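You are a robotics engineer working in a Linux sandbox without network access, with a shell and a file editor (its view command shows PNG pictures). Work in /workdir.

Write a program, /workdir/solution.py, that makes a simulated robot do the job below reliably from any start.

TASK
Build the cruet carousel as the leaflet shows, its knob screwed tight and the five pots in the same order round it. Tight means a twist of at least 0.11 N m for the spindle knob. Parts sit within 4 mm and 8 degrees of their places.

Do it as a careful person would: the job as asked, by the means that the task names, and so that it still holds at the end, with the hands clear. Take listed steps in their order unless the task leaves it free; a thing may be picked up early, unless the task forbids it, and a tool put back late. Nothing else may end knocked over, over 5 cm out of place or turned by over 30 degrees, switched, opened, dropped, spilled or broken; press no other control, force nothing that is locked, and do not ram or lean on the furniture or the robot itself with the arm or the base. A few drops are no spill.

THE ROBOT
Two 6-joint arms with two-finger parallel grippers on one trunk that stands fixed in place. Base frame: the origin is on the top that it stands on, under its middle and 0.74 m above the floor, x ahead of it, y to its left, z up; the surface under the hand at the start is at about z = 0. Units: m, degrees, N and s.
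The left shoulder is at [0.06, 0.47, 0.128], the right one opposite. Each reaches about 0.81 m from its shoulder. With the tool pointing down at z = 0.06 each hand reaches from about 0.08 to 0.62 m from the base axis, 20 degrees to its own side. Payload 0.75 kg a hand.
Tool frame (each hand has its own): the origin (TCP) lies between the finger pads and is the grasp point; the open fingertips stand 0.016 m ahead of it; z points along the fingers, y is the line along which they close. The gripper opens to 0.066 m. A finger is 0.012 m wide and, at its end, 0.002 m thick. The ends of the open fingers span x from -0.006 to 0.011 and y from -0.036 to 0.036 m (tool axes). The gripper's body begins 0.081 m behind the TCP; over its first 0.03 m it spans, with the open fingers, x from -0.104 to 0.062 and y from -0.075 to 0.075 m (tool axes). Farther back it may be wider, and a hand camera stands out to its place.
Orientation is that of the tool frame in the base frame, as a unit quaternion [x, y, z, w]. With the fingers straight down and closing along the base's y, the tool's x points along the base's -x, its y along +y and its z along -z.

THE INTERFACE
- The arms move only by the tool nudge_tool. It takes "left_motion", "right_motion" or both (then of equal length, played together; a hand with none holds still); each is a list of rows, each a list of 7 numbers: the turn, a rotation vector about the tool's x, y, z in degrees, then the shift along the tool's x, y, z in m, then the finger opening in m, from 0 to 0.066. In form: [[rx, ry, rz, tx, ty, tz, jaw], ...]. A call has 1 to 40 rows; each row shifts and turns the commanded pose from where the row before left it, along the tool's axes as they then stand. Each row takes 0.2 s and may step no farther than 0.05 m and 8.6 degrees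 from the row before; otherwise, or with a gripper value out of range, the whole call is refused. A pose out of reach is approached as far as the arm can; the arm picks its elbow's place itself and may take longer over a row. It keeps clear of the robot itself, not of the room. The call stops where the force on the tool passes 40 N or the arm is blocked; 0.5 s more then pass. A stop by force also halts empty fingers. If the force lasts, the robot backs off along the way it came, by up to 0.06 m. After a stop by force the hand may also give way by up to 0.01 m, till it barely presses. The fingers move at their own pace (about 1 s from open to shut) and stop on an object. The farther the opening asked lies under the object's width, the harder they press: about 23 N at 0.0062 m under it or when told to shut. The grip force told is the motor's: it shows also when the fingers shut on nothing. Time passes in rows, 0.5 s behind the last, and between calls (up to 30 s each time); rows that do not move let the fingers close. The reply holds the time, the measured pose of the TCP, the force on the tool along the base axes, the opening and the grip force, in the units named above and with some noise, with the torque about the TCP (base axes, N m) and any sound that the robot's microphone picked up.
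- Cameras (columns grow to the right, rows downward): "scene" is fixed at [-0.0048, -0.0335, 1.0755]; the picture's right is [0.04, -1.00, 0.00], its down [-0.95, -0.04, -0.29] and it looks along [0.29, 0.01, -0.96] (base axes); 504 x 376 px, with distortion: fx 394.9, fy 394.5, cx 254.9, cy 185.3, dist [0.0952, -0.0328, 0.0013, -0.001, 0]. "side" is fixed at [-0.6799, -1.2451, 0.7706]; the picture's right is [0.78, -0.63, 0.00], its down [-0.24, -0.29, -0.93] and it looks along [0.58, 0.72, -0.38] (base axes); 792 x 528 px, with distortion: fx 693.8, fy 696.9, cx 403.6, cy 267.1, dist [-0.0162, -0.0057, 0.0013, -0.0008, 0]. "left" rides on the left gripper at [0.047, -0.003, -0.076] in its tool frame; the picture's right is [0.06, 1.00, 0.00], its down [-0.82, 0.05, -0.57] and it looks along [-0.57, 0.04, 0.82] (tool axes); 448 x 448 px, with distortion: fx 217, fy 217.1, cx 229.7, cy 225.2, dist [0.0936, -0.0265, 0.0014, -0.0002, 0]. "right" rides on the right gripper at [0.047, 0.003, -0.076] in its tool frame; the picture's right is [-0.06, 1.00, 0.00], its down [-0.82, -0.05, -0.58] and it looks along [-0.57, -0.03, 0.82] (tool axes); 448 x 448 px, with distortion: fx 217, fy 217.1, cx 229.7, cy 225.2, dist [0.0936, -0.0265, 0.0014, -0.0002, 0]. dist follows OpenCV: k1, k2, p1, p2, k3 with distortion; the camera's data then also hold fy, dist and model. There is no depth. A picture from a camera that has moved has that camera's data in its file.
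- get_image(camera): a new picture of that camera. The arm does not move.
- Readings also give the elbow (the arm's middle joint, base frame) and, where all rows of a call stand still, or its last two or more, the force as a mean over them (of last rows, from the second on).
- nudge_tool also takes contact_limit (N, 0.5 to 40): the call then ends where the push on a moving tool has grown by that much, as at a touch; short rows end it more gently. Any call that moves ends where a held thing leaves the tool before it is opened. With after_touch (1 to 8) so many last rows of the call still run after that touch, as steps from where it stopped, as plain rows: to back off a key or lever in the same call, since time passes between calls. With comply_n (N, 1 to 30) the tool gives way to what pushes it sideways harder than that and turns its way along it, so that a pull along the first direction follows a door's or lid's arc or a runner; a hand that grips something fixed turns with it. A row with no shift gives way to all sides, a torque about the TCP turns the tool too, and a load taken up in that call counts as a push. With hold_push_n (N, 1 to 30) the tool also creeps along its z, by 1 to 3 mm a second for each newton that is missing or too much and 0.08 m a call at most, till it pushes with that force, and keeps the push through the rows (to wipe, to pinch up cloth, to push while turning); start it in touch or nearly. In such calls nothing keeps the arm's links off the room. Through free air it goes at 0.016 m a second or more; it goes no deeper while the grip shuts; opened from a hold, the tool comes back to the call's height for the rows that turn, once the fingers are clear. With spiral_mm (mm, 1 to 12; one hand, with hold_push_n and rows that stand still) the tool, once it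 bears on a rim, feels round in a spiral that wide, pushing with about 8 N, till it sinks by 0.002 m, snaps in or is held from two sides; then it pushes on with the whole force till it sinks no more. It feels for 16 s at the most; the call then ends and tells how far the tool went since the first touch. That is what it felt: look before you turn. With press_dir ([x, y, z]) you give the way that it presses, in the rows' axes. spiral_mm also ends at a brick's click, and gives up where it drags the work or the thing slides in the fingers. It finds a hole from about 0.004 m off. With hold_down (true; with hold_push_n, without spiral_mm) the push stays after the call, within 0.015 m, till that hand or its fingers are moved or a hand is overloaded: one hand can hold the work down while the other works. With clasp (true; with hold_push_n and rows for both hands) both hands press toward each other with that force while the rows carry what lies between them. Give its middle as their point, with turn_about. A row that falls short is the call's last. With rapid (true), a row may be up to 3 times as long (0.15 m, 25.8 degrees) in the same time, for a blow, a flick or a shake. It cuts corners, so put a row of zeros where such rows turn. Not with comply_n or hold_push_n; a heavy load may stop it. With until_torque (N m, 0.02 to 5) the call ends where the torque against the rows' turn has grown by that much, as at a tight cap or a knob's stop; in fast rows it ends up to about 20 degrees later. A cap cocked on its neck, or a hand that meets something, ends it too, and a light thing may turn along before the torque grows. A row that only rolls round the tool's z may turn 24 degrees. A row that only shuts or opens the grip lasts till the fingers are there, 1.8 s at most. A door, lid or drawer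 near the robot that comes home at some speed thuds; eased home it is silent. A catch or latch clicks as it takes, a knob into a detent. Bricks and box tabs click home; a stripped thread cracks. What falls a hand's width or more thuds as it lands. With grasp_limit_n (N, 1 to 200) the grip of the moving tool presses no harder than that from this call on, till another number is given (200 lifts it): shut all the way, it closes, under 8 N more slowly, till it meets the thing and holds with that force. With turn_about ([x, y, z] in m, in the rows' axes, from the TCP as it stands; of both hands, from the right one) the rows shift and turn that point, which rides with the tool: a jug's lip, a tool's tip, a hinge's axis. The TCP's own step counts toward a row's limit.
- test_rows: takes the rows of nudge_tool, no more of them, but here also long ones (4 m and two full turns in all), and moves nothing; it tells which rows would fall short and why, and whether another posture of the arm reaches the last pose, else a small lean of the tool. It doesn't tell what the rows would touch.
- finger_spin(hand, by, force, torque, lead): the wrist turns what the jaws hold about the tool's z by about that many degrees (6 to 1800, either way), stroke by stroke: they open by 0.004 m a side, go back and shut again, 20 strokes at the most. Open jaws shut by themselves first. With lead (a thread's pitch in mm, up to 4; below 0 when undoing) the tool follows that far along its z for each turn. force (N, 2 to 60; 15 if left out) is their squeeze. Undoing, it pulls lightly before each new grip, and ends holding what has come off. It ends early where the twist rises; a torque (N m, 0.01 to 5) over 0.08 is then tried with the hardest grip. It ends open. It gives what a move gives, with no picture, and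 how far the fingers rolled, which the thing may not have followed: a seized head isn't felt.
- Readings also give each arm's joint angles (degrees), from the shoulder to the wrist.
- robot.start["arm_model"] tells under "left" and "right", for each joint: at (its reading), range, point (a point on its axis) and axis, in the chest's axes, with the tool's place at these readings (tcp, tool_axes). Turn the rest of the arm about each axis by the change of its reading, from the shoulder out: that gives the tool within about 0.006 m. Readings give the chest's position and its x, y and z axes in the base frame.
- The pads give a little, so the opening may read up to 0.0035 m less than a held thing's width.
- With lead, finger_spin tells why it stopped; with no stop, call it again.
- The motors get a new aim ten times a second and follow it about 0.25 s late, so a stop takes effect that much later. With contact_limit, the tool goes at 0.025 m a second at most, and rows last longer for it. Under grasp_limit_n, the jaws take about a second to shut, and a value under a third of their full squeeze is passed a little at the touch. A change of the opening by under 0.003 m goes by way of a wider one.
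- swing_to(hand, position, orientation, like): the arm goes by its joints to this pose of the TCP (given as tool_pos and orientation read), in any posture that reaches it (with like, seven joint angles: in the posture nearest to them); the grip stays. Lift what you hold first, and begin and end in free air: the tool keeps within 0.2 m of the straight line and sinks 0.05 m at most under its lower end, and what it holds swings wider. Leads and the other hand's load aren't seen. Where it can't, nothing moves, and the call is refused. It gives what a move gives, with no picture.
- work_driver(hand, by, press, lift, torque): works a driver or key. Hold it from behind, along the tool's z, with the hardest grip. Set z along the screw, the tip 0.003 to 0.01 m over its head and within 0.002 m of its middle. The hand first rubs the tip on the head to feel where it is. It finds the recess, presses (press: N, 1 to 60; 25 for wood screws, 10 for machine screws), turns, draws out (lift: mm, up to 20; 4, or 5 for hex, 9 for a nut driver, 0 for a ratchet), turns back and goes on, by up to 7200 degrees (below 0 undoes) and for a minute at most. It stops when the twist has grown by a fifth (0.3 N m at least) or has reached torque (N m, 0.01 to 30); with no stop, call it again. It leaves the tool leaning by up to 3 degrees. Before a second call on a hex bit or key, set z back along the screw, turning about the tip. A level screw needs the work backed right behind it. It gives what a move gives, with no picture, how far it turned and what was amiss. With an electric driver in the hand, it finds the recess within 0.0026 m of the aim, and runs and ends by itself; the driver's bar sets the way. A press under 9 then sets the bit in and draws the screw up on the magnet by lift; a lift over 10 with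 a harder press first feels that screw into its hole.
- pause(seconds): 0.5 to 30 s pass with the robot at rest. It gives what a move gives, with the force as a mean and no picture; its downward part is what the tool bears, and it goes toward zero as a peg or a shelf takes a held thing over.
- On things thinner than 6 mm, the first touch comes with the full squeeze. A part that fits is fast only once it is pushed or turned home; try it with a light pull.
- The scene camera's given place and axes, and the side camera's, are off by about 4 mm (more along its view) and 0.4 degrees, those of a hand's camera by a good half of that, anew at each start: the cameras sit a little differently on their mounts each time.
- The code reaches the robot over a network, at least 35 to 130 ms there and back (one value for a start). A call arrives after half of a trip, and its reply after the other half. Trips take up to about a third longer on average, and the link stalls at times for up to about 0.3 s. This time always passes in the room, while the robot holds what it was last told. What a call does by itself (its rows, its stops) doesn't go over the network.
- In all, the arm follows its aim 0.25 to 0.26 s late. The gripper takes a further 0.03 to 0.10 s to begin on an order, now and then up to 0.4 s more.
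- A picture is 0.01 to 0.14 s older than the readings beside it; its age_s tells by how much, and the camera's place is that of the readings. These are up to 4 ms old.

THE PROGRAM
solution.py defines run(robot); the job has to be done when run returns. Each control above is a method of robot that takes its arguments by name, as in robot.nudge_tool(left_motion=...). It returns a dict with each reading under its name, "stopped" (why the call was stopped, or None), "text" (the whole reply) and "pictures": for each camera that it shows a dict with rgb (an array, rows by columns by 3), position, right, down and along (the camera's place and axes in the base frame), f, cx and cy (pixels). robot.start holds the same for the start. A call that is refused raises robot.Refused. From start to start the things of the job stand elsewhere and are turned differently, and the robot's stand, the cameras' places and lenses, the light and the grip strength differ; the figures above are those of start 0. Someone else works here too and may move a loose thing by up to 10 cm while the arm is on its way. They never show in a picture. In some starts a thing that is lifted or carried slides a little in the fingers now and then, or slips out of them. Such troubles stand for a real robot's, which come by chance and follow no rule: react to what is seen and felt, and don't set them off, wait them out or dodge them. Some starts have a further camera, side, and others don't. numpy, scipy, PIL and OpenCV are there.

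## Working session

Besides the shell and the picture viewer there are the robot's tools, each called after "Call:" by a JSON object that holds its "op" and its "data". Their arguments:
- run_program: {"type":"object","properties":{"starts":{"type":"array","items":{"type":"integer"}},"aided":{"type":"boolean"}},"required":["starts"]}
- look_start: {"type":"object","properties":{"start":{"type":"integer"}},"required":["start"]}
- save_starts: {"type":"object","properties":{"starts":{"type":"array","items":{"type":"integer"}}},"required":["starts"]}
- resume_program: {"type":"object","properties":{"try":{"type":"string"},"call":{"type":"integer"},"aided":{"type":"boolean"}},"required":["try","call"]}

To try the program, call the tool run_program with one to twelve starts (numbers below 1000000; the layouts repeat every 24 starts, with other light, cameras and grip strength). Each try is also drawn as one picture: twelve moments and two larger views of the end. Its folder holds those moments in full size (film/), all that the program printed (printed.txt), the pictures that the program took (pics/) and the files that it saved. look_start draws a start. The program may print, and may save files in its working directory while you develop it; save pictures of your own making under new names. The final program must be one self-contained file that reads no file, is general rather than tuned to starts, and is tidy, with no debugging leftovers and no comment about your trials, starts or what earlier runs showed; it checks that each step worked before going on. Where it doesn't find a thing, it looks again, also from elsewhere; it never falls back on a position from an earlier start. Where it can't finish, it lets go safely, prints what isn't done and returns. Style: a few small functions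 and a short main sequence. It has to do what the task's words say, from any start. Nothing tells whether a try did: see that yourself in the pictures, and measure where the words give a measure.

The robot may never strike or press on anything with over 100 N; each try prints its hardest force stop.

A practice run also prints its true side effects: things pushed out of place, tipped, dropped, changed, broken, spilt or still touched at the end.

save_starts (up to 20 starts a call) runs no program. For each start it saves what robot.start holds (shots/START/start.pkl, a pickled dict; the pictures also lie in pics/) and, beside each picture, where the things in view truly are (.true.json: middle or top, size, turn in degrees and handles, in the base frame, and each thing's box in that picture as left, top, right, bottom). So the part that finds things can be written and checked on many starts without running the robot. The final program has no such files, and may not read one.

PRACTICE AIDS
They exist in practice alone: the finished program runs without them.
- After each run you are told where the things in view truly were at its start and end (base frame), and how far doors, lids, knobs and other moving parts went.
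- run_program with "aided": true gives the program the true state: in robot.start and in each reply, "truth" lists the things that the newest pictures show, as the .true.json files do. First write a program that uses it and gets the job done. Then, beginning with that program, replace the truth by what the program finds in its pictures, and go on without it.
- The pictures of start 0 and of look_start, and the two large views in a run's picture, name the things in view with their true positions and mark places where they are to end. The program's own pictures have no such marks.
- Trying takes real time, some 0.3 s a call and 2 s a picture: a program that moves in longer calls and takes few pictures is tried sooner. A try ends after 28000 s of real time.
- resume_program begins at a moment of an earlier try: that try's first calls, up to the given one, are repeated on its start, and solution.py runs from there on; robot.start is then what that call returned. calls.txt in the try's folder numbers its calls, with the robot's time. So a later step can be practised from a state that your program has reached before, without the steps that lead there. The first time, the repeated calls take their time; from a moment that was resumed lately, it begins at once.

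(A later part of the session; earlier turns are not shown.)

```bash
cd /workdir; cat src/h_job.py
```

```text
# ---------------------------------------------------------------- handling

NEAR = 0.025
THREAD = 2160 * DEG     # the knob's turn from the top of the stud to its seat
PITCH = 1 * MM
STROKE = 145 * DEG      # the wrist turns so far to either side
TIGHT = 0.16            # N m; well over the 0.11 asked for, since the reading is rough


def reach_for(arm, goal):
    """Brings the open hand from above to the pose of a grip."""
    near = tool_at(arm.shoulder, joints_for(arm.shoulder, goal @ shift(z=-NEAR), stretch=True))
    arm.follow(arm.line(near))
    arm.trim(near, 2.5 * MM)
    arm.follow(arm.line(goal), touching=True, contact_limit=20)
    note('pick error', difference(arm.tool, goal))


def pick(world, choice):
    arm, grip, thing = choice.arm, choice.grip, choice.thing
    arm.jaw = grip.opening
    travel(world, arm, joints_for(arm.shoulder, choice.pick @ shift(z=-BACK_OFF), stretch=True))
    confirm(world, look(arm), thing, trusted=True)
    picks = turned_poses(thing.kind, thing.pose) @ grip.pose
    changes = difference(picks, choice.pick)
    best = np.argmin(norm(changes[:, :3], axis=1))
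    note('pick change', changes[best])
    if norm(changes[best, :3]) > 15 * DEG or norm(changes[best, 3:]) > 0.009:
        raise Failed(f'the {thing.kind} has been moved')
    reach_for(arm, picks[best])
    if (arm.tool - picks[best])[Z, 3] > 3.5 * MM:       # the fingertips may stand on the table
        arm.follow(arm.line(shift(z=1 * MM) @ arm.tool), touching=True)
    arm.set_jaw(0)
    note('width', arm.width)
    if not -4 * MM < arm.width - grip.width < 2.5 * MM:
        let_go(arm, grip.opening)
        raise Failed(f'the grip on the {thing.kind} did not take')
    in_hand = inv(arm.tool) @ thing.pose
    arm.carry(thing, shift(y=-in_hand[Y, 3]) @ in_hand)


def let_go(arm, opening):
    """Opens the fingers and draws the hand back along them."""
    if arm.held:
        arm.held.pose = arm.tool @ arm.in_hand
    arm.set_jaw(opening)
    arm.carry(None)
    arm.follow(arm.line(arm.tool @ shift(z=-BACK_OFF), 0.02))


def lookout(world, arm, goal):
    """A posture above the goal; if there is room, to one side, so that the held part does not hide its seat."""
    aside = np.array([0] if arm.held.kind == 'platter' else [0.035, 0.018, 0])
    poses = shift(*-np.outer(goal[:2, X], aside), hover_height(arm.held.kind) + 0.016) @ goal
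    q = joints_for(arm.shoulder, poses, stretch=True)
    room = world.gaps(arm, q, arm.width, arm.load) - norm(tool_at(arm.shoulder, q) - poses, axis=(1, 2))
    return q[np.argmax(np.minimum(room, 0.008) + aside / 100)]


def bring_over(world, arm, seats):
    """Lifts the held part, brings it over one of the seats and looks at both. Gives the tool's pose for the seat."""
    thing, goal = arm.held, None
    lift = arm.line(shift(z=0.03) @ arm.tool)
    for _ in range(4):
        planned, grip = goal, Grip(inv(arm.in_hand), arm.width + 2 * MM, WIDE, 0, (0, 3, 6, 9))
        cost, seat, goal = best_put(world, arm, thing, grip, seats, planned)
        if not np.isfinite(cost):
            raise Failed(f'the {thing.kind} does not go to its place as it is held')
        if planned is not None and np.all(np.abs(difference(goal, planned)) < [0.2] * 3 + [0.012] * 3):
            hover = shift(z=hover_height(thing.kind)) @ goal
            arm.follow(arm.line(hover, 0.008))
            note('before trim', difference(arm.tool, hover))
            arm.trim(goal, 1 * MM)
            note('hover error', difference(arm.tool, hover))
            return goal
        travel(world, arm, lookout(world, arm, goal), lift)
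        lift, seats = lift[:0], [seat]
        check_hold(world, arm, seat.holder)
    raise Failed(f'the {thing.kind} or its place keeps moving')


def set_down(world, arm, goal):
    """Lowers the held part; gives by how much it stays too high."""
    arm.follow(arm.line(shift(z=-1 * MM) @ goal, 0.008), touching=True)
    note('put error', difference(arm.tool, goal))
    if (arm.tool - goal)[Z, 3] > 3 * MM:
        arm.follow(arm.line(shift(z=-3 * MM) @ goal, 0.004), touching=True)
        note('put again', difference(arm.tool, goal))
    return (arm.tool - goal)[Z, 3]


def put(world, arm, seats):
    """Takes the held part to one of the seats and lets it go; where it does not go down, it is aimed anew."""
    for allowed in (3 * MM, 3.5 * MM, 7 * MM):
        if set_down(world, arm, bring_over(world, arm, seats)) < allowed:
            return release(arm)
    raise Failed(f'the {arm.held.kind} does not go down into its place')


def slide_on(world, arm, seats):
    """Lowers the platter down the spindle; where it hangs, it feels for the bore."""
    goal = bring_over(world, arm, seats)
    arm.follow(arm.line(shift(z=0.044) @ goal, 0.005), touching=True)
    note('touch', difference(arm.tool, goal))
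    arm.press(5, spiral_mm=3)
    note('end', difference(arm.tool, goal))
    if (arm.tool - goal)[Z, 3] > 0.012:
        arm.follow(arm.line(shift(z=hover_height('platter')) @ goal, 0.008))
        raise Lost(world.one('base'))
    release(arm)


def set_on_stud(world, arm, seats):
    """Lowers the knob onto the stud; where it hangs, it feels for the bore."""
    if set_down(world, arm, bring_over(world, arm, seats)) > 2.5 * MM:
        arm.press(5, spiral_mm=3)
    release(arm)


def find_knob(world, view, knob):
    """Finds the knob on its stud, and with it the carousel's place. Gives the tool's pose for turning it."""
    pose = shift(z=-min(world.screwed, THREAD) / (2 * np.pi) * PITCH) @ knob.seat.pose
    score, found = fit_near(view, SHAPES['knob'], pose[None], 0.012, 1 * DEG)
    note('knob', score, difference(found, pose))
    if score < 0.4:
        knob.troubles += 1
        if knob.troubles > 3 and world.screwed < STROKE:
            knob.seat = None
        raise Lost(world.one('platter'))
    world.slide(knob.seat.holder, shift(*(found - pose)[:2, 3]) @ knob.seat.holder.pose)


def knob_grip(knob, tool):
    """The upright pose nearest to the tool's in which the fingers meet the knob's head but stay clear of the platter."""
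    pose = moved(tool, np.r_[turn_between(tool[:3, Z], -UP), 0, 0, 0])
    pose[:3, 3] = knob.seat.pose[:3, 3] + 21 * MM * UP
    return pose


def reach_knob(world, knob):
    """Brings an open hand round the knob on its stud. Gives that arm."""
    grip = grips_of('knob')[0]
    arm = min(world.arms, key=lambda arm: best_put(world, arm, knob, grip, [knob.seat])[0])
    goal, arm.jaw = best_put(world, arm, knob, grip, [knob.seat])[2], grip.opening
    park(world, world.other(arm))
    travel(world, arm, joints_for(arm.shoulder, goal @ shift(z=-BACK_OFF), stretch=True))
    view = look(arm)
    refit(world, view, knob.seat.holder)
    find_knob(world, view, knob)
    reach_for(arm, knob_grip(knob, goal))
    arm.relax()
    return arm


def regrip(world, arm, knob):
    """Turns the open hand back, centres it on the knob and shuts it."""
    arm.restore_aim()
    arm.roll(-STROKE - arm.q[5], 23 * DEG)
    find_knob(world, look(arm), knob)
    goal = knob_grip(knob, arm.tool)
    for _ in range(3):
        miss = difference(goal, arm.tool)
        if norm(miss[:3]) > 2 * DEG or norm(miss[3:]) > 4 * MM:
            arm.follow(arm.line(goal), touching=True)
            arm.relax()
    arm.trim(goal, 1 * MM)
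    note('centred', difference(arm.tool, goal))
    arm.set_jaw(0)
    probe(arm, knob)
    return arm.width > 0.023


def twist(arm):
    return -np.dot(arm.reply[arm.side + '_torque'], arm.tool[:3, Z])


def twist_tight(arm, idle):
    """Turns on slowly while the knob resists; True once the twist is high enough."""
    twists = []
    while arm.q[5] < STROKE + 15 * DEG and (len(twists) < 4 or 0.03 < np.mean(twists[-4:]) < TIGHT):
        arm.roll(2.5 * DEG, 3 * DEG)
        twists.append(twist(arm) - idle)
    note('twist', idle, list(np.round(twists, 2).tolist()))
    return len(twists) >= 4 and np.mean(twists[-4:]) >= TIGHT


def tighten(world, knob):
    """Screws the knob down stroke by stroke. A high twist before the thread's end counts only if the next grip finds it too."""
    arm, idle, resisted = reach_knob(world, knob), [0.04], False
    for _ in range(16):
        if not regrip(world, arm, knob):
            break
        start, near_end = arm.q[5], world.screwed + 2 * STROKE > THREAD - 60 * DEG
        stopped = resisted or arm.roll(STROKE - start, 10 * DEG, until_torque=0.05 if near_end else 0.1)['stopped']
        note('stroke', arm.q[5] / DEG, twist(arm), arm.width, (arm.tool[:3, 3] - knob.pose[:3, 3]) / MM, world.screwed / DEG)
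        probe(arm, knob)
        if not stopped:
            idle.append(twist(arm))
        resisted, before = bool(stopped) and twist_tight(arm, np.median(idle)), resisted
        world.screwed += arm.q[5] - start
        world.tight = resisted and (before or world.screwed > 0.95 * THREAD)
        arm.set_jaw(0.046)
        if world.tight:
            knob.seat.local = shift(z=-THREAD / (2 * np.pi) * PITCH) @ knob.seat.local
            break
    let_go(arm, 0.046)
    knob.pose = knob.seat.pose
    if not world.tight:
        raise Lost(world.one('platter'))


def release(arm):
    let_go(arm, min(arm.width + 0.013, WIDE))


def free_hand(world, arm):
    """After trouble: sets aside what the hand still holds, or notes that it has fallen."""
    thing = arm.held
    if thing:
        arm.set_jaw(0)
    if thing and arm.width < min(grip.width for grip in grips_of(thing.kind)) - 7 * MM:
        place = (arm.tool @ arm.in_hand)[:3, 3] * (1, 1, 0)
        arm.carry(None)
        thing.pose = shift(*place + floor_at(world, place) * UP) @ resting_poses(thing.kind)[0][0]
    elif thing:
        back = [Seat(None, thing.pose)] * int(apart(thing.pose, world.one('base').pose) > 0.14)
        put(world, arm, back if thing.kind == 'platter' else back + free_spots(world, thing))


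# ---------------------------------------------------------------- the job

FITTING = {'platter': slide_on, 'knob': set_on_stud}
SETBACKS = 30           # so much trouble in all ends the work
PATIENCE = 2400         # and so do so many seconds


def seats_for(world, thing):
    """The free seats for a part; the farther from the arm that brings the rollers, the sooner a fork is taken."""
    kind, base, platter, shoulder = thing.kind, world.one('base'), world.one('platter'), shift(*SHOULDER['left'])
    if kind == 'roller':
        seats = [seat for seat in fork_seats(base)
                 if not any(other is not thing and apart(other.pose, seat.pose) < 0.03 for other in world.all('roller'))]
        if not seats:
            raise Failed('no fork is free')
        farthest = max(apart(seat.pose, shoulder) for seat in seats)
        return [replace(seat, cost=40 * (farthest - apart(seat.pose, shoulder))) for seat in seats]
    if kind in POTS:
        return [Seat(platter, rot(Z, -around(5)[POTS.index(kind)]) @ first_ring(world).local)]
    holder, height = {'platter': (base, PLATTER_HEIGHT), 'knob': (platter, STUD_HEIGHT - PLATTER_HEIGHT),
                      'lid': (world.fitted('chilli'), LID_HEIGHT)}[kind]
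    return [Seat(holder, shift(z=height * MM))]


def first_ring(world):
    """The vinegar's ring. The cruets come first, so they get the rings farthest from the arm that brings the pots."""
    rings = ring_seats(world.one('platter'))
    for k, kind in enumerate(POTS):
        if world.fitted(kind):
            return Seat(None, rot(Z, around(5)[k]) @ world.fitted(kind).seat.local)
    reach = np.array([apart(ring.pose, shift(*SHOULDER['left'])) for ring in rings])
    return rings[np.argmax(reach + np.roll(reach, -1))]


def next_part(world, kind):
    """The loose part of that kind to work on: one that lies on the base, else one that is surely there."""
    if not world.loose(kind):
        search_for(world, kind)
    return min(world.loose(kind), key=lambda thing: (
        thing.troubles, apart(thing.pose, world.one('base').pose) > 0.1, -min(thing.sightings, 2), thing.pose[Y, 3]))


def advance(world, thing):
    """Makes one move toward fitting the part: to its seat, to a better place, or of what is in its way."""
    if thing.troubles:
        confirm(world, look_at(world, world.nearest_arm(thing.middle), thing.middle, 0.24), thing)
    rough = next_move(world, thing, seats_for(world, thing))
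    if thing.kind == 'platter':
        check_seats(world, rough.arm, ['roller'])
    near = joints_for(rough.arm.shoulder, rough.pick)
    confirm(world, look_at(world, rough.arm, rough.thing.middle, 0.26 if thing.kind == 'platter' else 0.19, near), rough.thing)
    seats = seats_for(world, thing)
    choice = next_move(world, thing, seats)
    note('choice', choice.thing.kind, choice.arm.side, choice.cost, choice.grip.width, np.arccos(-choice.pick[Z, Z]) / DEG, choice.seat in seats)
    if (choice.arm, choice.thing) != (rough.arm, rough.thing):
        return
    pick(world, choice)
    if choice.seat not in seats:
        return put(world, choice.arm, [choice.seat])
    FITTING.get(thing.kind, put)(world, choice.arm, [choice.seat])
    thing.seat, thing.pose = choice.seat, choice.seat.pose
    check_seat(world, choice.arm, thing)
    if not world.wanted(thing.kind):
        world.things = [other for other in world.things if other not in world.loose(thing.kind)]


STEPS = 'roller', 'platter', 'knob', 'vinegar', 'soy', 'pepper', 'salt', 'chilli', 'lid'


def steps_left(world):
    return [kind for kind in STEPS if world.wanted(kind) or kind == 'knob' and not world.tight]


def assemble(world):
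    """Works on the first step that is not done, till a last look shows that all are."""
    setbacks, lost = 0, None
    while world.clock < PATIENCE:
        to_do, thing = steps_left(world), None
        checkpoint(world, '%d_%s' % (Spy.calls, (to_do + ['end'])[0]))
        try:
            for arm in world.arms:
                free_hand(world, arm)
            if lost:
                refind(world, lost)
                lost = None
            if not to_do:
                return check_seats(world, world.arms[0], POTS[:-1] + ('lid',))
            if world.wanted(to_do[0]):
                thing = next_part(world, to_do[0])
                advance(world, thing)
            else:
                tighten(world, world.fitted('knob'))
        except Failed as trouble:
            note('TROUBLE', trouble)
            setbacks, lost = setbacks + 1, getattr(trouble, 'thing', lost)
            if thing:
                thing.troubles += 1
            if setbacks > SETBACKS:
                raise
    raise Failed('the work does not get on')


def stand_clear(world):
    """Lowers and lets go what is still held, and parks the hands."""
    for arm in world.arms:
        if arm.held:
            arm.press(3)
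            release(arm)
        park(world, arm)
```

```bash
cd /workdir; cat src/a_geom.py src/b_parts.py src/c_arm.py
```

```text
"""Builds the cruet carousel: six rollers, the platter, the knob, five pots and the lid.

Poses are 4 x 4 matrices in the base frame, lengths are in m unless a table says mm.
Every part is round; its own z is its axis.
"""
from copy import copy
from dataclasses import dataclass, replace
from functools import cached_property
from itertools import product

import cv2
import numpy as np
from scipy.ndimage import gaussian_filter1d, map_coordinates
from scipy.optimize import least_squares
from scipy.spatial.transform import Rotation

MM, DEG = 1e-3, np.pi / 180
X, Y, Z = range(3)
UP = np.array([0.0, 0.0, 1.0])
inv, norm = np.linalg.inv, np.linalg.norm


class Failed(Exception):
    """A step did not work; the text tells why."""


# ---------------------------------------------------------------- geometry

def shift(x=0.0, y=0.0, z=0.0):
    x, y, z = np.broadcast_arrays(x, y, z)
    pose = np.tile(np.eye(4), x.shape + (1, 1))
    pose[..., :3, 3] = np.stack([x, y, z], -1)
    return pose


def rot(axis, angle):
    pose = np.tile(np.eye(4), np.shape(angle) + (1, 1))
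    i, j = (axis + 1) % 3, (axis + 2) % 3
    pose[..., i, i] = pose[..., j, j] = np.cos(angle)
    pose[..., j, i], pose[..., i, j] = np.sin(angle), -np.sin(angle)
    return pose


def moved(pose, change):
    """The pose turned about its own origin by change[:3] and shifted by change[3:]."""
    change = np.asarray(change, float)
    out = np.array(np.broadcast_to(pose, np.broadcast_shapes(pose.shape, change.shape[:-1] + (4, 4))))
    out[..., :3, :3] = Rotation.from_rotvec(change[..., :3]).as_matrix() @ pose[..., :3, :3]
    out[..., :3, 3] += change[..., 3:]
    return out


def difference(a, b):
    """The change that moves pose b to pose a."""
    turn = Rotation.from_matrix(a[..., :3, :3] @ b[..., :3, :3].swapaxes(-1, -2)).as_rotvec()
    return np.concatenate([turn, a[..., :3, 3] - b[..., :3, 3]], -1)


def turn_between(a, b):
    """The least rotation vector that takes direction a to direction b."""
    axis = np.cross(a, b)
    sine = norm(axis, axis=-1, keepdims=True)
    return axis / np.maximum(sine, 1e-9) * np.arctan2(sine, np.sum(a * b, -1, keepdims=True))


def apply(pose, points):
    return points @ pose[..., :3, :3].swapaxes(-1, -2) + pose[..., None, :3, 3]


def around(count):
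    return np.arange(count) * 2 * np.pi / count


def heading(pose, axis=X):
    return np.arctan2(pose[1, axis], pose[0, axis])


def level(pose, height):
    return shift(*pose[:2, 3], height) @ rot(Z, heading(pose))


def apart(a, b):
    """Level distance between two poses."""
    return norm(a[..., :2, 3] - b[..., :2, 3], axis=-1)


# ---------------------------------------------------------------- the arms' kinematics

SHOULDER = {'left': (0.06, 0.47, 0.128), 'right': (0.06, -0.47, 0.128)}
READING_SIGN = {'left': np.array([-1, 1, 1, -1, 1, -1]), 'right': np.ones(6)}
RISE, CRANK, FOREARM, HAND = 0.3, 0.06, 0.3, 0.2
UPPER_ARM, STRAIGHT = np.hypot(RISE, CRANK), np.arctan2(CRANK, RISE)
JOINT_MIN = np.array([-165, -95, 30, -150, 15, -165]) * DEG
JOINT_MAX = np.array([165, 65, 168, 150, 120, 165]) * DEG
DOWN = rot(Y, np.pi)


def links(shoulder, q):
    """The frames of the upper arm, the forearm and the tool."""
    q = np.moveaxis(q, -1, 0)
    upper = shift(*shoulder) @ rot(Z, q[0]) @ rot(Y, q[1])
    fore = upper @ shift(CRANK, 0, RISE) @ rot(Y, q[2])
    tool = fore @ shift(z=FOREARM) @ rot(Z, q[3]) @ rot(Y, q[4]) @ rot(Z, q[5]) @ shift(z=HAND)
    return upper, fore, tool


def tool_at(shoulder, q):
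    return links(shoulder, q)[2]


def joints_for(shoulder, tool, stretch=False):
    """Joint angles for tool poses, NaN where out of reach; with stretch, as far as the arm goes."""
    wrist = tool[..., :3, 3] - HAND * tool[..., :3, Z] - shoulder
    cosine = (np.sum(wrist ** 2, -1) - UPPER_ARM ** 2 - FOREARM ** 2) / (2 * UPPER_ARM * FOREARM)
    bend = np.arccos(np.clip(cosine, -1, np.cos(JOINT_MIN[2] - STRAIGHT + 1e-3) if stretch else 1))
    waist = np.arctan2(wrist[..., Y], wrist[..., X])
    pitch = (np.arctan2(norm(wrist[..., :2], axis=-1), wrist[..., Z])
             - np.arctan2(FOREARM * np.sin(bend), UPPER_ARM + FOREARM * np.cos(bend)))
    m = rot(Y, -pitch - bend) @ rot(Z, -waist) @ tool
    q = np.stack([waist, pitch - STRAIGHT, bend + STRAIGHT, np.arctan2(m[..., 1, 2], m[..., 0, 2]),
                  np.arccos(np.clip(m[..., 2, 2], -1, 1)), np.arctan2(m[..., 2, 1], -m[..., 2, 0])], -1)
    return np.where(in_range(q)[..., None], q, np.nan)


def in_range(q):
    return np.all((q >= JOINT_MIN) & (q <= JOINT_MAX), -1)


def levers(q):
    """How far the arm reaches out beyond each joint: a measure of the weight that the joint bears."""
    q = np.moveaxis(q, -1, 0)
    hand = HAND * (np.sin(q[1] + q[2]) * np.cos(q[4]) + np.cos(q[1] + q[2]) * np.sin(q[4]) * np.cos(q[3]))
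    fore = FOREARM * np.sin(q[1] + q[2]) + 0.4 * hand
    sideways = HAND * np.sin(q[1] + q[2]) * np.sin(q[4]) * np.sin(q[3])
    return np.stack([0 * hand, UPPER_ARM * np.sin(q[1] + STRAIGHT) + 0.6 * fore, fore, -sideways, hand, 0 * hand], -1)


# ---------------------------------------------------------------- the things (sizes in mm)

def drum(radius, low, high, x=0, y=0):
    """A solid: its pose and its half length, half width, corner radius and half height."""
    return shift(x * MM, y * MM, (low + high) / 2 * MM), np.array([0, 0, radius, (high - low) / 2]) * MM


def block(length, width, low, high, x=0, y=0):
    return (shift(x * MM, y * MM, (low + high) / 2 * MM),
            np.array([length / 2, width / 2, 0, (high - low) / 2]) * MM)


def corners(solid):
    """Points that span the solid."""
    pose, (length, width, radius, half) = solid
    x, y = np.cos(around(16) + 0.1), np.sin(around(16) + 0.1)
    rim = np.c_[radius * x + length * np.sign(x), radius * y + width * np.sign(y), 0 * x]
    return apply(pose, np.vstack([rim - half * UP, rim + half * UP]))


def placed(pose, solids):
    return [(pose @ own, size) for own, size in solids]


FORK_RADIUS, AXLE_HEIGHT, RING_RADIUS, PLATTER_HEIGHT, STUD_HEIGHT, LID_HEIGHT = 74.35, 31.7, 75.0, 43.7, 97.4, 39.0
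CRADLES = [(x, y + side) for x in (-45, -115) for y in (-80, 0, 80) for side in (-10, 10)]
TRAY = [block(330, 280, -20, 5), block(330, 6, 0, 12, 0, 137), block(330, 6, 0, 12, 0, -137),
        block(6, 280, 0, 12, 162, 0), block(6, 280, 0, 12, -162, 0)]
CRUET = [drum(23, 0, 60), drum(18, 60, 68), drum(14, 68, 86), drum(25, 77, 86)]
SHAKER = [drum(23, 0, 53), drum(20, 53, 64)]
SOLIDS = {
    'base': [drum(100, -20, 17.6), drum(6, 0, 102)] + [
        solid for angle in around(6) for solid in placed(rot(Z, angle), [block(25.5, 14.6, 0, 39.2, FORK_RADIUS)])],
    'roller': [drum(12, -5.5, 5.5), drum(2.5, -15, 15)],
    'platter': [drum(110, 0, 12), drum(16, 0, 46)],
    'knob': [drum(11, 0, 14), drum(15, 14, 28)],
    'vinegar': CRUET, 'soy': CRUET, 'pepper': SHAKER, 'salt': SHAKER,
    'chilli': [drum(23, 0, 46)],
    'lid': [drum(23.5, 0, 12), drum(7.5, 12, 28)],
    'roller tray': TRAY + [block(14.6, 5.4, 0, 26, x, y) for x, y in CRADLES],
    'platter tray': TRAY,
    'leaflet': placed(rot(Y, 28 * DEG), [block(200, 420, -30, 310, 100)]),
}
POLE = drum(50, 0, 40, -5), drum(36, 0, 130, -5), *placed(shift(-0.01, 0, 0.12) @ rot(Y, -19 * DEG), [drum(24, 0, 700)])
MOUNTS = [solid for x, y, _ in SHOULDER.values()
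          for solid in placed(shift(x, y), [drum(104, -20, 22), drum(68, 0, 165), block(140, 130, 0, 80, -130)])]
POTS = ('vinegar', 'soy', 'salt', 'pepper', 'chilli')      # clockwise from above, as in the leaflet
WEIGHT = {'platter': 1.5, **dict.fromkeys(POTS, 0.6)}       # roughly, against one another
WHEEL_TURNS = (90, 80, 100, 70, 110, 60, 120, 50, 130)
LEANS = (0, 10, -10, 20, -20, 30, -30, 40, -40, 50, -50)

# Where a part is gripped: height on its axis, width there, how far ahead of the TCP that point lies,
# the opening before the grip, and the angles between the fingers and the part's axis.
GRIPS = {
    'roller': (0, 24, 8, 38, WHEEL_TURNS),
    'platter': (32, 32, 2, 60, (0, 10, 20, 30)),
    'knob': (21, 30, 3, 50, LEANS[:9]),
    'vinegar': (43, 46, 2, 66, LEANS), 'soy': (43, 46, 2, 66, LEANS),
    'salt': (40, 46, 2, 66, LEANS), 'pepper': (40, 46, 2, 66, LEANS),
    'chilli': (34, 46, 5, 66, LEANS),
    'lid': (23, 15, 9, 40, LEANS[:7]),
}


@dataclass(eq=False)
class Thing:
    kind: str
    pose: np.ndarray
    seat: 'Seat' = None
    sightings: int = 1
    troubles: int = 0

    @property
    def fitted(self):
        return self.seat is not None

    @property
    def middle(self):
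        return self.solids[0][0][:3, 3]

    @property
    def solids(self):
        return placed(self.pose, SOLIDS[self.kind])


@dataclass(eq=False)
class Grip:
    """The tool's pose in the part's frame, the part's width there and the opening to come with."""
    pose: np.ndarray
    width: float
    opening: float
    cost: float
    drops: tuple = (0,)     # how many mm above its seat the part may be let go


def grips_of(kind):
    height, width, depth, opening, angles = GRIPS[kind]
    pads = shift(-3 * MM, 0, -depth * MM)
    grips = [Grip(shift(z=height * MM) @ rot(Y, -angle * DEG) @ DOWN @ pads, width * MM, opening * MM,
                  abs(angle - angles[0]) / 20) for angle in angles]
    if kind == 'roller':    # in a tight place: by the wheel's faces, the fingertips just above the axle
        grips.append(Grip(rot(X, np.pi / 2) @ shift(-5.5 * MM, 0, -19 * MM), 11 * MM, 22 * MM, 2.0, (0, 6)))
    return grips


def surface_points(solids):
    """Points on the rims and the underside of round solids."""
    points = []
    for pose, (_, _, radius, half) in solids:
        for r, z in product(np.arange(radius, 0, -0.015), np.linspace(-half, half, 2 + int(half / 0.015))):
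            angles = around(max(8, int(r * 2 * np.pi / 0.012)))
            points.append(apply(pose, np.stack([r * np.cos(angles), r * np.sin(angles), z + 0 * angles], 1)))
    return np.vstack(points)


# The robot as balls (x, y, z, radius): a finger from its inner face, the hand in the tool's frame, the links.
FINGER = np.array([(x, r, z, r) for z, r, xs in [
    (14.5, 1.5, (3, 6, 9)), (11, 2, (2, 5.5, 9)), (6.5, 3, (0, 4, 8.5)), (0, 4.5, (-2, 3, 8)), (-9, 6, (-5, 1, 7.5)),
    (-20, 8, (-9, -1, 7)), (-32, 10, (-13, -1, 11)), (-44, 11, (-17, -1, 15)), (-57, 11, (-21, -1, 18))]
    for x in xs]) * MM
BODY = np.array([(x, y, -84, 17) for x in (-14, 14) for y in range(-60, 61, 15)]
                + [(38, 0, -82, 13), (52, 0, -82, 13)]
                + [(x, y, -112, 25) for x in (-45, -68, -92) for y in (-13, 13)]
                + [(-10, 0, z, 42) for z in (-130, -165, -200)]) * MM
UPPER_BALLS = np.array([(0, 0, z, 40) for z in (170, 210, 250, 295)] + [(60, 0, 300, 45)]) * MM
FORE_BALLS = np.array([(0, 0, z, 42) for z in range(50, 300, 45)]) * MM


def robot_balls(shoulder, q, opening, load=np.zeros((0, 3))):
    """Centres and radii of the balls that cover the arm; load holds points in the tool's frame."""
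    finger = FINGER + (0, opening / 2, 0, 0)
    hand = np.vstack([finger, finger * (1, -1, 1, 1), BODY, np.c_[load, np.zeros(len(load))]])
    groups = UPPER_BALLS, FORE_BALLS, hand
    centres = [apply(frame, balls[:, :3]) for frame, balls in zip(links(shoulder, q), groups)]
    return np.concatenate(centres, -2), np.vstack(groups)[:, 3]


def distance(solid, points):
    """How far the points lie outside the solid (below 0: inside)."""
    pose, (length, width, radius, height) = solid
    x, y, z = np.moveaxis(np.abs((points - pose[:3, 3]) @ pose[:3, :3]) - (length, width, height), -1, 0)
    flat = np.hypot(np.maximum(x, 0), np.maximum(y, 0)) + np.minimum(np.maximum(x, y), 0) - radius
    return np.hypot(np.maximum(flat, 0), np.maximum(z, 0)) + np.minimum(np.maximum(flat, z), 0)


def clearance(centres, radii, solids, enough=0.025):
    """The least gap between the solids and each set of balls, up to the given gap."""
    order = np.resize(np.arange(len(radii)), (-(-len(radii) // 9), 9))       # boxes of nine balls are tested first
    centres, radii = centres[:, order], radii[order]
    low, high = (centres - radii[..., None]).min(2) - enough, (centres + radii[..., None]).max(2) + enough
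    lowest, highest, gap = low.min((0, 1)), high.max((0, 1)), np.full(low.shape[:2], enough)
    for pose, size in solids:
        extent = np.abs(pose[:3, :3]) @ (size[0] + size[2], size[1] + size[2], size[3])
        least, most = pose[:3, 3] - extent, pose[:3, 3] + extent
        if np.all(lowest < most) and np.all(highest > least):
            i, j = np.nonzero(np.all((low < most) & (high > least), 2))
            if len(i):
                gap[i, j] = np.minimum(gap[i, j], (distance((pose, size), centres[i, j]) - radii[j]).min(1))
    return gap.min(1)


# ---------------------------------------------------------------- moving an arm

# A soft joint comes to rest beside its aim by a + b * lever + way * (c + d * |lever|) + e * lever degrees, where way
# is the sign of its last motion and e stands for the load. These are first guesses; each move refines them.
LAG = np.array([[0, 0, -0.17, 0, 0], [0.45, 2.5, -0.42, -1.7, 0], [0.15, 0, -0.55, 0, 0],
                [0, 0, -0.18, 0, 0], [0.15, 0, -0.25, 0, 0], [0, 0, -0.25, 0, 0]]) * DEG
LAG_DOUBT = np.array([[0.05, 0, 0.08, 0, 0], [0.3, 1.2, 0.2, 0.8, 1.5], [0.3, 1.0, 0.2, 0.5, 1.5],
                      [0.1, 0.5, 0.1, 0, 1.5], [0.15, 1.0, 0.1, 0, 1.5], [0.1, 0, 0.1, 0, 0]]) * DEG
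LAG_SCATTER = np.array([0.07, 0.2, 0.3, 0.15, 0.25, 0.2]) * DEG
# What the readings may be off by: six joint angles, the sag of shoulder and elbow, the camera's mount, the shoulder's place.
ERROR_DOUBT = np.r_[np.array([2.5] * 6 + [1.0] * 2 + [0.3] * 3) * DEG, np.array([2, 2, 2, 12, 9, 1.5]) * MM]
WIDE = 0.066
PARKED = np.array([0, -22, 75, 0, 105, 0]) * DEG


def lag_terms(q, way):
    lever = levers(q)
    return np.stack([np.ones_like(lever), lever, way, way * np.abs(lever), lever], -1)


def true_joints(q, errors):
    return q + errors[:6] + levers(q) * np.r_[0, errors[6:8], 0, 0, 0]


class Arm:
    """One arm, with what is known of its readings' errors and of its joints' friction."""

    def __init__(self, robot, side):
        self.robot, self.side = robot, side
        self.errors, self.sightings = np.zeros(len(ERROR_DOUBT)), []
        self.lag, self.lag_doubt = LAG.copy(), LAG_DOUBT[:, None] ** 2 * np.eye(5)
        self.way, self.jaw = np.zeros(6), WIDE
        self.carry(None)
        self.take(robot.start)
        self.lose_aim()
        self.mount = inv(tool_at(SHOULDER[side], self.read)) @ camera_pose(robot.start['pictures'][side])

    def take(self, reply):
        """Notes the readings; the rounded joint angles are refined by the tool's position."""
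        q = np.array(reply[self.side + '_joint angles'])[[0, 1, 3, 4, 5, 6]] * READING_SIGN[self.side] * DEG
        places = tool_at(SHOULDER[self.side], q + np.vstack([np.zeros(6), 1e-5 * np.eye(6)]))[:, :3, 3]
        slope = (places[1:] - places[0]).T / 1e-5
        miss = reply[self.side + '_tool_pos'] - places[0]
        self.read = q + slope.T @ np.linalg.solve(slope @ slope.T + 0.01 * np.eye(3), miss)
        self.width, self.reply = reply[self.side + '_grip_width'], reply

    @property
    def shoulder(self):
        return SHOULDER[self.side] + self.errors[14:]

    @property
    def q(self):
        return true_joints(self.read, self.errors)

    @property
    def tool(self):
        return tool_at(self.shoulder, self.q)

    @property
    def load(self):
        """Points on the held part, in the tool's frame."""
        return apply(self.in_hand, surface_points(SOLIDS[self.held.kind])) if self.held else np.zeros((0, 3))

    def lose_aim(self):
        """After a stop the commanded pose is only roughly known."""
        self.aim, self.aim_known = self.read.copy(), False
        self.way, self.turned_at = np.zeros(6), self.read.copy()

    def expected_lag(self, q):
        return np.sum(self.lag * lag_terms(q, self.way), 1)

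    def restore_aim(self):
        """In free air: commands the present pose anew, so that rows start from a known pose."""
        if not self.aim_known:
            self.lose_aim()
            self.aim = self.read - self.expected_lag(self.read)
            pose = tool_at(SHOULDER[self.side], self.aim)
            self.take(self.robot.swing_to(hand=self.side, position=pose[:3, 3].tolist(),
                                          orientation=Rotation.from_matrix(pose[:3, :3]).as_quat().tolist()))
            self.aim_known = True

    def nudge(self, rows, **options):
        self.take(self.robot.nudge_tool(**{self.side + '_motion': np.asarray(rows).tolist()}, **options))
        return self.reply

    def aims_along(self, path):
        """The joint aims that carry the soft joints along the path. A joint that hardly moves keeps its present lag."""
        aims, farthest = [], self.read
        surplus = self.read - self.aim - self.expected_lag(self.read)
        for q in 2 * path - self.errors[:6] - true_joints(path - self.errors[:6], self.errors):
            turns = ((q - farthest) * self.way <= 0) & (np.abs(q - farthest) > LAG_SCATTER / 2)
            self.way = np.where(turns, np.sign(q - farthest), self.way)
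            self.turned_at = np.where(turns, farthest, self.turned_at)
            farthest = np.where((q - farthest) * self.way > 0, q, farthest)
            surplus = np.where(turns, 0, surplus)
            aims.append(q - self.expected_lag(q) - surplus * np.exp(-np.abs(q - self.read) / (0.6 * DEG)))
        return aims

    def rows_through(self, aims):
        poses = [tool_at(self.shoulder, self.aim)]
        for a, b in zip([self.aim] + aims, aims):
            change = difference(tool_at(self.shoulder, b), poses[-1])
            count = int(max(norm(change[:3]) / (8.2 * DEG), norm(change[3:]) / 0.047)) + 1
            poses += list(tool_at(self.shoulder, np.linspace(a, b, count + 1)[1:]))
        steps = inv(poses[:-1]) @ poses[1:]
        return np.c_[Rotation.from_matrix(steps[:, :3, :3]).as_rotvec(degrees=True), steps[:, :3, 3],
                     np.full(len(steps), self.jaw)]

    def relax(self):
        """Puts the aim in the middle of the joints' friction, so that the tool stays where it is when the wrist shakes it."""
        self.lose_aim()
        self.restore_aim()

    def follow(self, path, touching=False, **options):
        """Moves through the joint angles of the path, one row for each."""
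        aims = self.aims_along(np.reshape(path, (-1, 6)))
        rows = self.rows_through(aims)
        for first in range(0, len(rows), 40):
            reply = self.nudge(rows[first:first + 40], **options)
            if reply['stopped'] or 'out of reach' in reply['text']:
                self.lose_aim()
                raise Failed(f"the {self.side} arm was stopped: {reply['stopped'] or 'out of reach'}")
        self.aim = aims[-1]
        if self.aim_known and not touching:
            self.learn_lag()

    def learn_lag(self):
        """One Kalman step for the lag of each joint that has run some way."""
        terms, misses = lag_terms(self.read, self.way), self.read - self.aim - self.expected_lag(self.read)
        for j in np.flatnonzero((self.read - self.turned_at) * self.way > 0.7 * DEG):
            doubt = self.lag_doubt[j] + np.diag(LAG_DOUBT[j] ** 2) / 200
            gain = doubt @ terms[j] / (terms[j] @ doubt @ terms[j] + LAG_SCATTER[j] ** 2)
            self.lag[j] += gain * misses[j]
            self.lag_doubt[j] = doubt - np.outer(gain, terms[j] @ doubt)

    def carry(self, thing, in_hand=None):
        """Notes a new load, or none; its share of the lag is learnt afresh."""
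        self.held, self.in_hand = thing, in_hand
        self.lag[:, 4] = self.lag_doubt[:, 4] = self.lag_doubt[:, :, 4] = 0
        if thing:
            self.lag_doubt[:, 4, 4] = (LAG_DOUBT[:, 4] * WEIGHT.get(thing.kind, 0)) ** 2

    def set_jaw(self, opening):
        self.jaw = opening
        self.nudge([[0] * 6 + [opening]])

    def roll(self, angle, step, **options):
        """Turns the wrist alone, in rows of at most the given step."""
        count = int(abs(angle) / step) + 1
        reply = self.nudge([[0, 0, angle / count / DEG, 0, 0, 0, self.jaw]] * count, **options)
        self.aim[5] += angle
        if reply['stopped']:
            self.lose_aim()
        return reply

    def press(self, force, **options):
        """Lets the tool creep straight down till it pushes with the force."""
        self.nudge([[0] * 6 + [self.jaw]] * 2, hold_push_n=force, press_dir=(-self.tool[Z, :3]).tolist(), **options)
        self.lose_aim()

    def line(self, goal, step=0.012):
        """Joint angles along the straight way from here to the goal pose, ending gently."""
        change = difference(goal, self.tool)
        count = int(max(norm(change[3:]), 0.1 * norm(change[:3])) / step) + 2
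        share = 1 - np.linspace(1, 0, count + 1)[1:, None] ** 1.5
        path = joints_for(self.shoulder, moved(self.tool, share * change), stretch=True)
        if np.isnan(path).any():
            raise Failed(f'the {self.side} arm does not reach')
        return path

    def trim(self, goal, within):
        """Takes out what is left of the level offset from the goal, by the waist and the wrist alone."""
        light = np.eye(6)[[0, 3, 4]]
        for _ in range(3):
            miss = (goal - self.tool)[:2, 3]
            if norm(miss) < within:
                break
            slope = (tool_at(self.shoulder, self.q + 1e-5 * light) - self.tool)[:, :2, 3].T / 1e-5
            self.follow(self.q + 0.8 * np.linalg.pinv(slope) @ miss @ light, touching=True)
```

```bash
cd /workdir; cat src/d_plan.py
```

```text
# ---------------------------------------------------------------- planning

TALLEST = 0.105         # no loose thing stands higher
JOINT_PACE = np.array([0.5, 0.5, 0.35, 0.2, 0.25, 0.12])       # rough tool travel for a radian of each joint


@dataclass(eq=False)
class Seat:
    """A place for a part, in the frame of the thing that holds it (None: the table)."""
    holder: Thing
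    local: np.ndarray
    cost: float = 0.0

    @property
    def pose(self):
        return self.holder.pose @ self.local if self.holder else self.local


@dataclass(eq=False)
class Choice:
    """One way to take a part to a seat; pick is the tool's pose at the part."""
    thing: Thing
    arm: Arm
    grip: Grip
    pick: np.ndarray
    seat: Seat
    cost: float


class World:
    """The arms and the things, as last seen."""

    def __init__(self, robot):
        self.robot, self.things, self.missed = robot, [], None
        self.arms = [Arm(robot, side) for side in SHOULDER]
        self.corner = np.array([0.71, 0.555])       # of the table, far left; till it is seen, the nearest it can be
        self.chance = np.random.default_rng(0)
        self.screwed, self.tight = 0.0, False       # how far the knob has been turned, and whether that is enough

    @property
    def clock(self):
        return max(arm.reply['t'] for arm in self.arms)

    @property
    def stand(self):
        """The robot's fixed parts, which lie off their places by as much as the scene camera errs."""
        return placed(shift(*np.mean([arm.errors[14:16] for arm in self.arms], 0) * (0.7, 0.95)), list(POLE) + MOUNTS)

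    def all(self, *kinds):
        return [thing for thing in self.things if thing.kind in kinds]

    def one(self, kind):
        if not self.all(kind):
            raise Failed(f'the {kind} was not found')
        return self.all(kind)[0]

    def loose(self, *kinds):
        return [thing for thing in self.all(*kinds) if not thing.fitted and all(thing is not arm.held for arm in self.arms)]

    def fitted(self, kind):
        return next((thing for thing in self.all(kind) if thing.fitted), None)

    @property
    def holders(self):
        """The base and the loose platter, or the platter alone once it covers the base."""
        return [self.fitted('platter')] if self.fitted('platter') else [self.one('base'), self.one('platter')]

    def wanted(self, kind):
        """How many parts of that kind are still to be fitted."""
        return (6 if kind == 'roller' else 1) - sum(thing.fitted for thing in self.all(kind))

    def missing(self, kinds):
        return [kind for kind in kinds if len(self.loose(kind)) < self.wanted(kind)]

    def record(self, seen):
        """Notes a sighting, as a new thing or as one known near there."""
        for thing in self.loose(seen.kind):
            if norm(thing.middle - seen.middle) < 0.018:
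                thing.pose, thing.sightings = seen.pose, thing.sightings + 1
                return thing
        self.things.insert(0, seen)
        return seen

    def move(self, holder, pose):
        """Gives the thing a new pose; what is fitted to it goes along."""
        change, holder.pose = pose @ inv(holder.pose), pose
        for thing in self.things:
            if thing.fitted and thing.seat.holder is holder:
                self.move(thing, change @ thing.pose)

    def slide(self, holder, pose):
        """As move, but what the thing is fitted to is shifted along."""
        if holder.fitted:
            self.move(holder.seat.holder, shift(*(pose - holder.pose)[:2, 3]) @ holder.seat.holder.pose)
        self.move(holder, pose)

    def nearest_arm(self, place):
        return min(self.arms, key=lambda arm: norm(arm.shoulder - place))

    def other(self, arm):
        return self.arms[arm is self.arms[0]]

    def solids(self, *but):
        """What stands in the way. Walls rise behind the table's far and left edges."""
        held = [arm.held for arm in self.arms]
        far, left = self.corner / MM + 110
        room = [block(4000, 4000, -100, 0), block(200, 4000, 0, 2000, far), block(4000, 200, 0, 2000, 0, left)]
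        return room + self.stand + [solid for thing in self.things
                                    if thing not in but and thing not in held for solid in thing.solids]

    def gaps(self, arm, q, opening, load=np.zeros((0, 3)), but=()):
        """The arm's clearance in each posture; far below 0 for those out of reach."""
        gap, good = np.full(len(q), -1.0), in_range(q)
        if good.any():
            gap[good] = clearance(*robot_balls(arm.shoulder, q[good], opening, load), self.solids(*but))
        return gap


def strain(q):
    """A cost for postures near the end of a joint's range."""
    slack = np.minimum(q - JOINT_MIN, JOINT_MAX - q) / DEG
    return np.nan_to_num(np.sum(np.clip(1 - slack / 20, 0, 1) ** 2, -1) * 2, nan=np.inf)


def travel_between(a, b):
    return norm((a - b) * JOINT_PACE, axis=-1)


def legs_through(arm, waypoints):
    """Dense joint angles through the waypoints. A held part keeps its axis as level as it is at the ends."""
    legs = [np.linspace(a, b, int(travel_between(a, b) / 0.008) + 2) for a, b in zip(waypoints, waypoints[1:])]
    if arm.held and arm.held.kind != 'roller':
        for i, leg in enumerate(legs):
            tools = tool_at(arm.shoulder, leg)
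            axes = (tools @ arm.in_hand)[:, :3, Z]
            if min(axes[0, Z], axes[-1, Z]) > 0.95:
                wanted = np.linspace(axes[0], axes[-1], len(leg))
                wrists = moved(tools @ shift(z=-HAND), np.c_[turn_between(axes, wanted), np.zeros((len(leg), 3))])
                legs[i] = joints_for(arm.shoulder, wrists @ shift(z=HAND))
    return legs


def is_clear(world, arm, legs, margin):
    """Whether the way keeps the margin and passes over all that may stand unseen; both may shrink toward its ends."""
    path = np.vstack(legs)
    steps = travel_between(path[1:], path[:-1])
    if not np.all(steps < 0.04):
        return False
    centres, radii = robot_balls(arm.shoulder, path, max(arm.width, arm.jaw), arm.load)
    tools, lowest = tool_at(arm.shoulder, path), (centres[..., Z] - radii).min(1)
    if np.any(lowest < np.minimum(np.minimum(*(lowest[i] + apart(tools, tools[i]) - 0.025 for i in (0, -1))), TALLEST)):
        return False
    gap = clearance(centres, radii, world.solids())
    run = np.r_[0, np.cumsum(steps)]
    needed = np.minimum(min(gap[0], 0.01) + 0.15 * run, min(gap[-1], 0.01) + 0.15 * (run[-1] - run)) - 1.5 * MM
    return np.all(gap >= np.minimum(needed, margin))


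def ways_between(world, arm, start, goal):
    """Waypoints to try: none, then ever higher ones over both ends, then random detours."""
    def raised(q, height, outward):
        step = height * np.r_[outward * np.cos(q[0]), outward * np.sin(q[0]), 1]
        return joints_for(arm.shoulder, shift(*step) @ tool_at(arm.shoulder, q), stretch=True)

    heights, chance = (0, 0.03, 0.06, 0.1, 0.15, 0.22), world.chance
    for pair, outward in product(sorted(product(heights, heights), key=sum), (0, 0.8)):
        yield [raised(q, height, outward) for q, height in zip((start, goal), pair) if height]
    for _ in range(120):
        a, b = (raised(q, chance.uniform(0.02, 0.18), chance.uniform(-0.6, 1.1)) for q in (start, goal))
        via = a + (b - a) * chance.uniform(0.2, 0.8) + chance.normal(size=6) * (15, 12, 15, 0, 0, 0) * DEG
        via[4] += np.sum((a + b)[[1, 2, 4]]) / 2 - np.sum(via[[1, 2, 4]])
        if arm.held and in_range(via):
            pose = tool_at(arm.shoulder, via)
            axes = (tool_at(arm.shoulder, np.array([via, b])) @ arm.in_hand)[:, :3, Z]
            via = joints_for(arm.shoulder, moved(pose, np.r_[turn_between(*axes) * (axes[1, Z] > 0.95), 0, 0, 0]), True)
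        yield [a, via, b]


def route(world, arm, start, goal):
    """The legs of a free way from one posture to another."""
    for margin in (0.02, 0.01):
        for way in ways_between(world, arm, start, goal):
            if not np.isnan(way).any():
                legs = legs_through(arm, [start] + way + [goal])
                if is_clear(world, arm, legs, margin):
                    return legs
    raise Failed(f'no free way for the {arm.side} arm')


def paced(shoulder, leg, stride):
    """Picks from a dense leg one posture for each row, so that the tool starts and stops gently."""
    tools = tool_at(shoulder, leg)
    change = difference(tools[1:], tools[:-1])
    run = np.r_[0, np.cumsum(np.maximum(norm(change[:, 3:], axis=1), norm(change[:, :3], axis=1) * stride / (7.5 * DEG)))]
    count = int(np.ceil(run[-1] / stride)) + 1
    strides = np.minimum(1, 0.5 * np.minimum(np.arange(count) + 1, count - np.arange(count)))
    stops = np.cumsum(strides) / strides.sum() * run[-1]
    return np.stack([np.interp(stops, run, angles) for angles in leg.T], 1)


def travel(world, arm, goal, lead_in=np.zeros((0, 6))):
    """Takes the arm to the goal posture by a free way, after the given first rows."""
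    legs = route(world, arm, lead_in[-1] if len(lead_in) else arm.q, goal)
    if not len(lead_in):
        arm.restore_aim()
    stride = 0.03 if arm.held and arm.held.kind != 'roller' else 0.042
    arm.follow(np.vstack([lead_in] + [paced(arm.shoulder, leg, stride) for leg in legs]))


def park(world, arm):
    if travel_between(arm.q, PARKED) > 0.1:
        travel(world, arm, PARKED)


def viewpoint(world, arm, target, range_, near, slant):
    """The free posture nearest to the given one from which the hand's camera sees the target, if asked at a slant."""
    target = np.asarray(target, float)
    bearing = np.arctan2(*(target - arm.shoulder)[[Y, X]])
    lean, roll, far = map(np.array, zip(*product(np.arange(-30, 61, 10), np.arange(-150, 151, 15), (1, 1.15, 1.4))))
    sight = arm.mount[:3, 3] + range_ * far[:, None] * (-np.sin(8 * DEG), 0, np.cos(8 * DEG))
    tools = shift(*target) @ rot(Z, bearing) @ rot(Y, -lean * DEG) @ DOWN @ rot(Z, roll * DEG) @ shift(*-sight.T)
    q = joints_for(arm.shoulder, tools)
    steepness = np.arccos(np.clip(-np.sum(tools[:, Z, :3] * (-np.sin(8 * DEG), 0, np.cos(8 * DEG)), 1), -1, 1))
    cost = np.abs(lean) / 60 if slant is None else np.abs(steepness - slant) / (6 * DEG)
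    cost += travel_between(q, near) * 10 + strain(q) + 3 * (far - 1)
    cost += 80 * np.clip(TALLEST + 0.015 - tools[:, Z, 3], 0, None)
    best = np.argsort(cost)[:120]
    best = best[world.gaps(arm, q[best], WIDE) > 0.02]
    if not len(best):
        raise Failed(f'the {arm.side} arm has no view of the place')
    return q[best[0]]


# ---------------------------------------------------------------- choosing a grip

HOVER = {'roller': 0.023, 'platter': 0.068, 'knob': 0.011, 'lid': 0.016}
BACK_OFF = 0.055
AWKWARD = 12            # a cost above which other ways are tried


def hover_height(kind):
    return HOVER.get(kind, 0.018)


def turned_poses(kind, pose):
    """All poses in which the round part looks the same."""
    poses = pose @ rot(Z, around(48 if kind == 'roller' else 24))
    return np.vstack([poses, poses @ DOWN]) if kind == 'roller' else poses


def stand_costs(world, arm, thing, grip, tools, opening, but):
    """What it costs to have the tool at these poses, to lift it from there and to back off from there."""
    cost, good = np.full(len(tools), np.inf), np.flatnonzero(tools[:, Z, Z] < -0.5)
    q = joints_for(arm.shoulder, tools[good])
    above = joints_for(arm.shoulder, shift(z=hover_height(thing.kind)) @ tools[good])
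    good, q, above = (a[in_range(q) & in_range(above)] for a in (good, q, above))
    gap = np.minimum(world.gaps(arm, q, opening, but=but), world.gaps(arm, above, grip.width, but=but))
    for back in (0.3, 0.6, 1):
        behind = joints_for(arm.shoulder, tools[good] @ shift(z=-back * BACK_OFF), stretch=True)
        gap = np.minimum(gap, world.gaps(arm, behind, opening, but=but))
    lean = np.arccos(np.clip(-tools[good, Z, Z], -1, 1))
    tight = np.where(gap > 0.5 * MM, 12 * np.exp(-gap / (2 * MM)) + np.exp(-gap / (8 * MM)), np.inf)
    cost[good] = tight + strain(q) + strain(above) + (lean / (25 * DEG)) ** 2 + 0.2 * np.abs(q[:, 5])
    return cost


def best_put(world, arm, thing, grip, seats, near=None):
    """The cheapest way to hold the gripped thing in one of the seats, or just above: cost, seat and the tool's pose."""
    ends = np.array([turned_poses(thing.kind, seat.pose) for seat in seats])
    tools = ends.reshape(-1, 4, 4) @ grip.pose
    outward = (ends - world.one('base').pose)[..., :2, 3].reshape(-1, 2)
    camera_outside = np.sum(tools[:, :2, X] * outward, 1).clip(-0.07, 0.07) / 0.07
    cost = np.repeat([seat.cost for seat in seats], ends.shape[1]) + camera_outside
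    if near is not None:
        cost += np.minimum(norm(difference(tools, near)[:, :3], axis=1) / (5 * DEG), 4)
    but, best = [thing] + [world.one('base')] * (thing.kind == 'platter'), (np.inf, seats[0], tools[0])
    for drop in grip.drops:
        if best[0] > cost.min() + 3 + drop:
            raised = shift(z=drop * MM) @ tools
            total = cost + drop + stand_costs(world, arm, thing, grip, raised, grip.width + 0.008, but)
            i = np.argmin(total)
            best = min(best, (total[i], seats[i // ends.shape[1]], raised[i]), key=lambda entry: entry[0])
    return best


def choices(world, thing, seats, arms=None):
    """Ways to take the thing to one of the seats, the best first."""
    found, poses = [], turned_poses(thing.kind, thing.pose)
    for arm, grip in product(arms or world.arms, grips_of(thing.kind)):
        picks = poses @ grip.pose
        costs = stand_costs(world, arm, thing, grip, picks, grip.opening, [thing])
        if np.isfinite(costs).any():
            costs += thing.troubles * world.chance.uniform(0, 1.5, len(costs))
            cost, seat, _ = best_put(world, arm, thing, grip, seats)
            if np.isfinite(cost):
                found.append(Choice(thing, arm, grip, picks[np.argmin(costs)], seat, grip.cost + costs.min() + cost))
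    return sorted(found, key=lambda choice: choice.cost)


def free_spots(world, thing, count=4):
    """Seats on the bare table, near its middle and well away from everything else."""
    hub = world.one('base').pose[:3, 3]
    spots = np.array([(x, y, 0.012) for x in np.arange(0.07, 0.52, 0.02) for y in np.arange(-0.2, 0.46, 0.02)])
    room = np.min([distance(solid, spots) for solid in world.solids(thing)[1:]], 0)
    cost = 20 * np.abs(spots[:, Y]) + 8 * spots[:, X] + 100 * np.clip(0.075 - room, 0, None)
    cost[(room < 0.035) | (norm(spots - hub, axis=1) < 0.145)] = np.inf
    seats = []
    while len(seats) < count and np.isfinite(cost).any():
        spot = spots[np.argmin(cost)]
        seats.append(Seat(None, shift(*spot[:2]), cost.min() / 2))
        cost[norm(spots - spot, axis=1) < 0.06] = np.inf
    if thing.kind == 'roller':
        lying = shift(z=12 * MM) @ rot(Z, around(6) / 2) @ rot(Y, np.pi / 2)
        return [Seat(None, seat.local @ pose, seat.cost) for seat in seats for pose in lying]
    return seats


def by_relay(world, thing, seats):
    """The best first leg of a way that sets the thing down on the table and grips it anew; its cost is that of both."""
    start, found = thing.pose, []
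    for spot in free_spots(world, thing, 2 if thing.kind == 'roller' else 4):
        for first in choices(world, thing, [spot])[:1]:
            thing.pose = spot.pose
            for second in choices(world, thing, seats)[:1]:
                first.cost += second.cost
                found.append(first)
            thing.pose = start
    return sorted(found, key=lambda choice: choice.cost)


def ways_for(world, thing, seats):
    """Ways to the seats, the best first: straight there or, if that is awkward, by way of the table."""
    found = choices(world, thing, seats)
    if not found or found[0].cost - found[0].seat.cost > AWKWARD:
        found = sorted(found + by_relay(world, thing, seats), key=lambda choice: choice.cost)
    return found


def next_move(world, thing, seats):
    """The move that brings the thing nearer to its seat; it may be that of a loose neighbour which is in the way."""
    found = ways_for(world, thing, seats)
    if not found or found[0].cost - found[0].seat.cost > AWKWARD:
        everything = world.things
        loose = [other for other in world.all(*GRIPS) if not other.fitted and other is not thing]
        world.things = [other for other in everything if other not in loose]
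        freed = ways_for(world, thing, seats)
        world.things = everything
        if freed and (not found or freed[0].cost < found[0].cost - 6):
            arm, stands = freed[0].arm, freed[0].pick @ shift(z=-BACK_OFF * np.linspace(0, 1, 4))
            balls = robot_balls(arm.shoulder, joints_for(arm.shoulder, stands, stretch=True), freed[0].grip.opening)
            gap, other = min(((clearance(*balls, other.solids).min(), other) for other in loose), key=lambda pair: pair[0])
            if gap < 4 * MM:
                found = choices(world, other, free_spots(world, other))[:1] + found
    if not found:
        raise Failed(f'no grip on the {thing.kind} is free')
    return found[0]


def fork_seats(base):
    seat = shift(FORK_RADIUS * MM, 0, AXLE_HEIGHT * MM) @ rot(Y, np.pi / 2)
    return [Seat(base, rot(Z, angle) @ seat) for angle in around(6)]


def ring_seats(platter):
    """The five rings, clockwise from above."""
    return [Seat(platter, rot(Z, -angle) @ shift(RING_RADIUS * MM, 0, 6 * MM)) for angle in around(5)]
```

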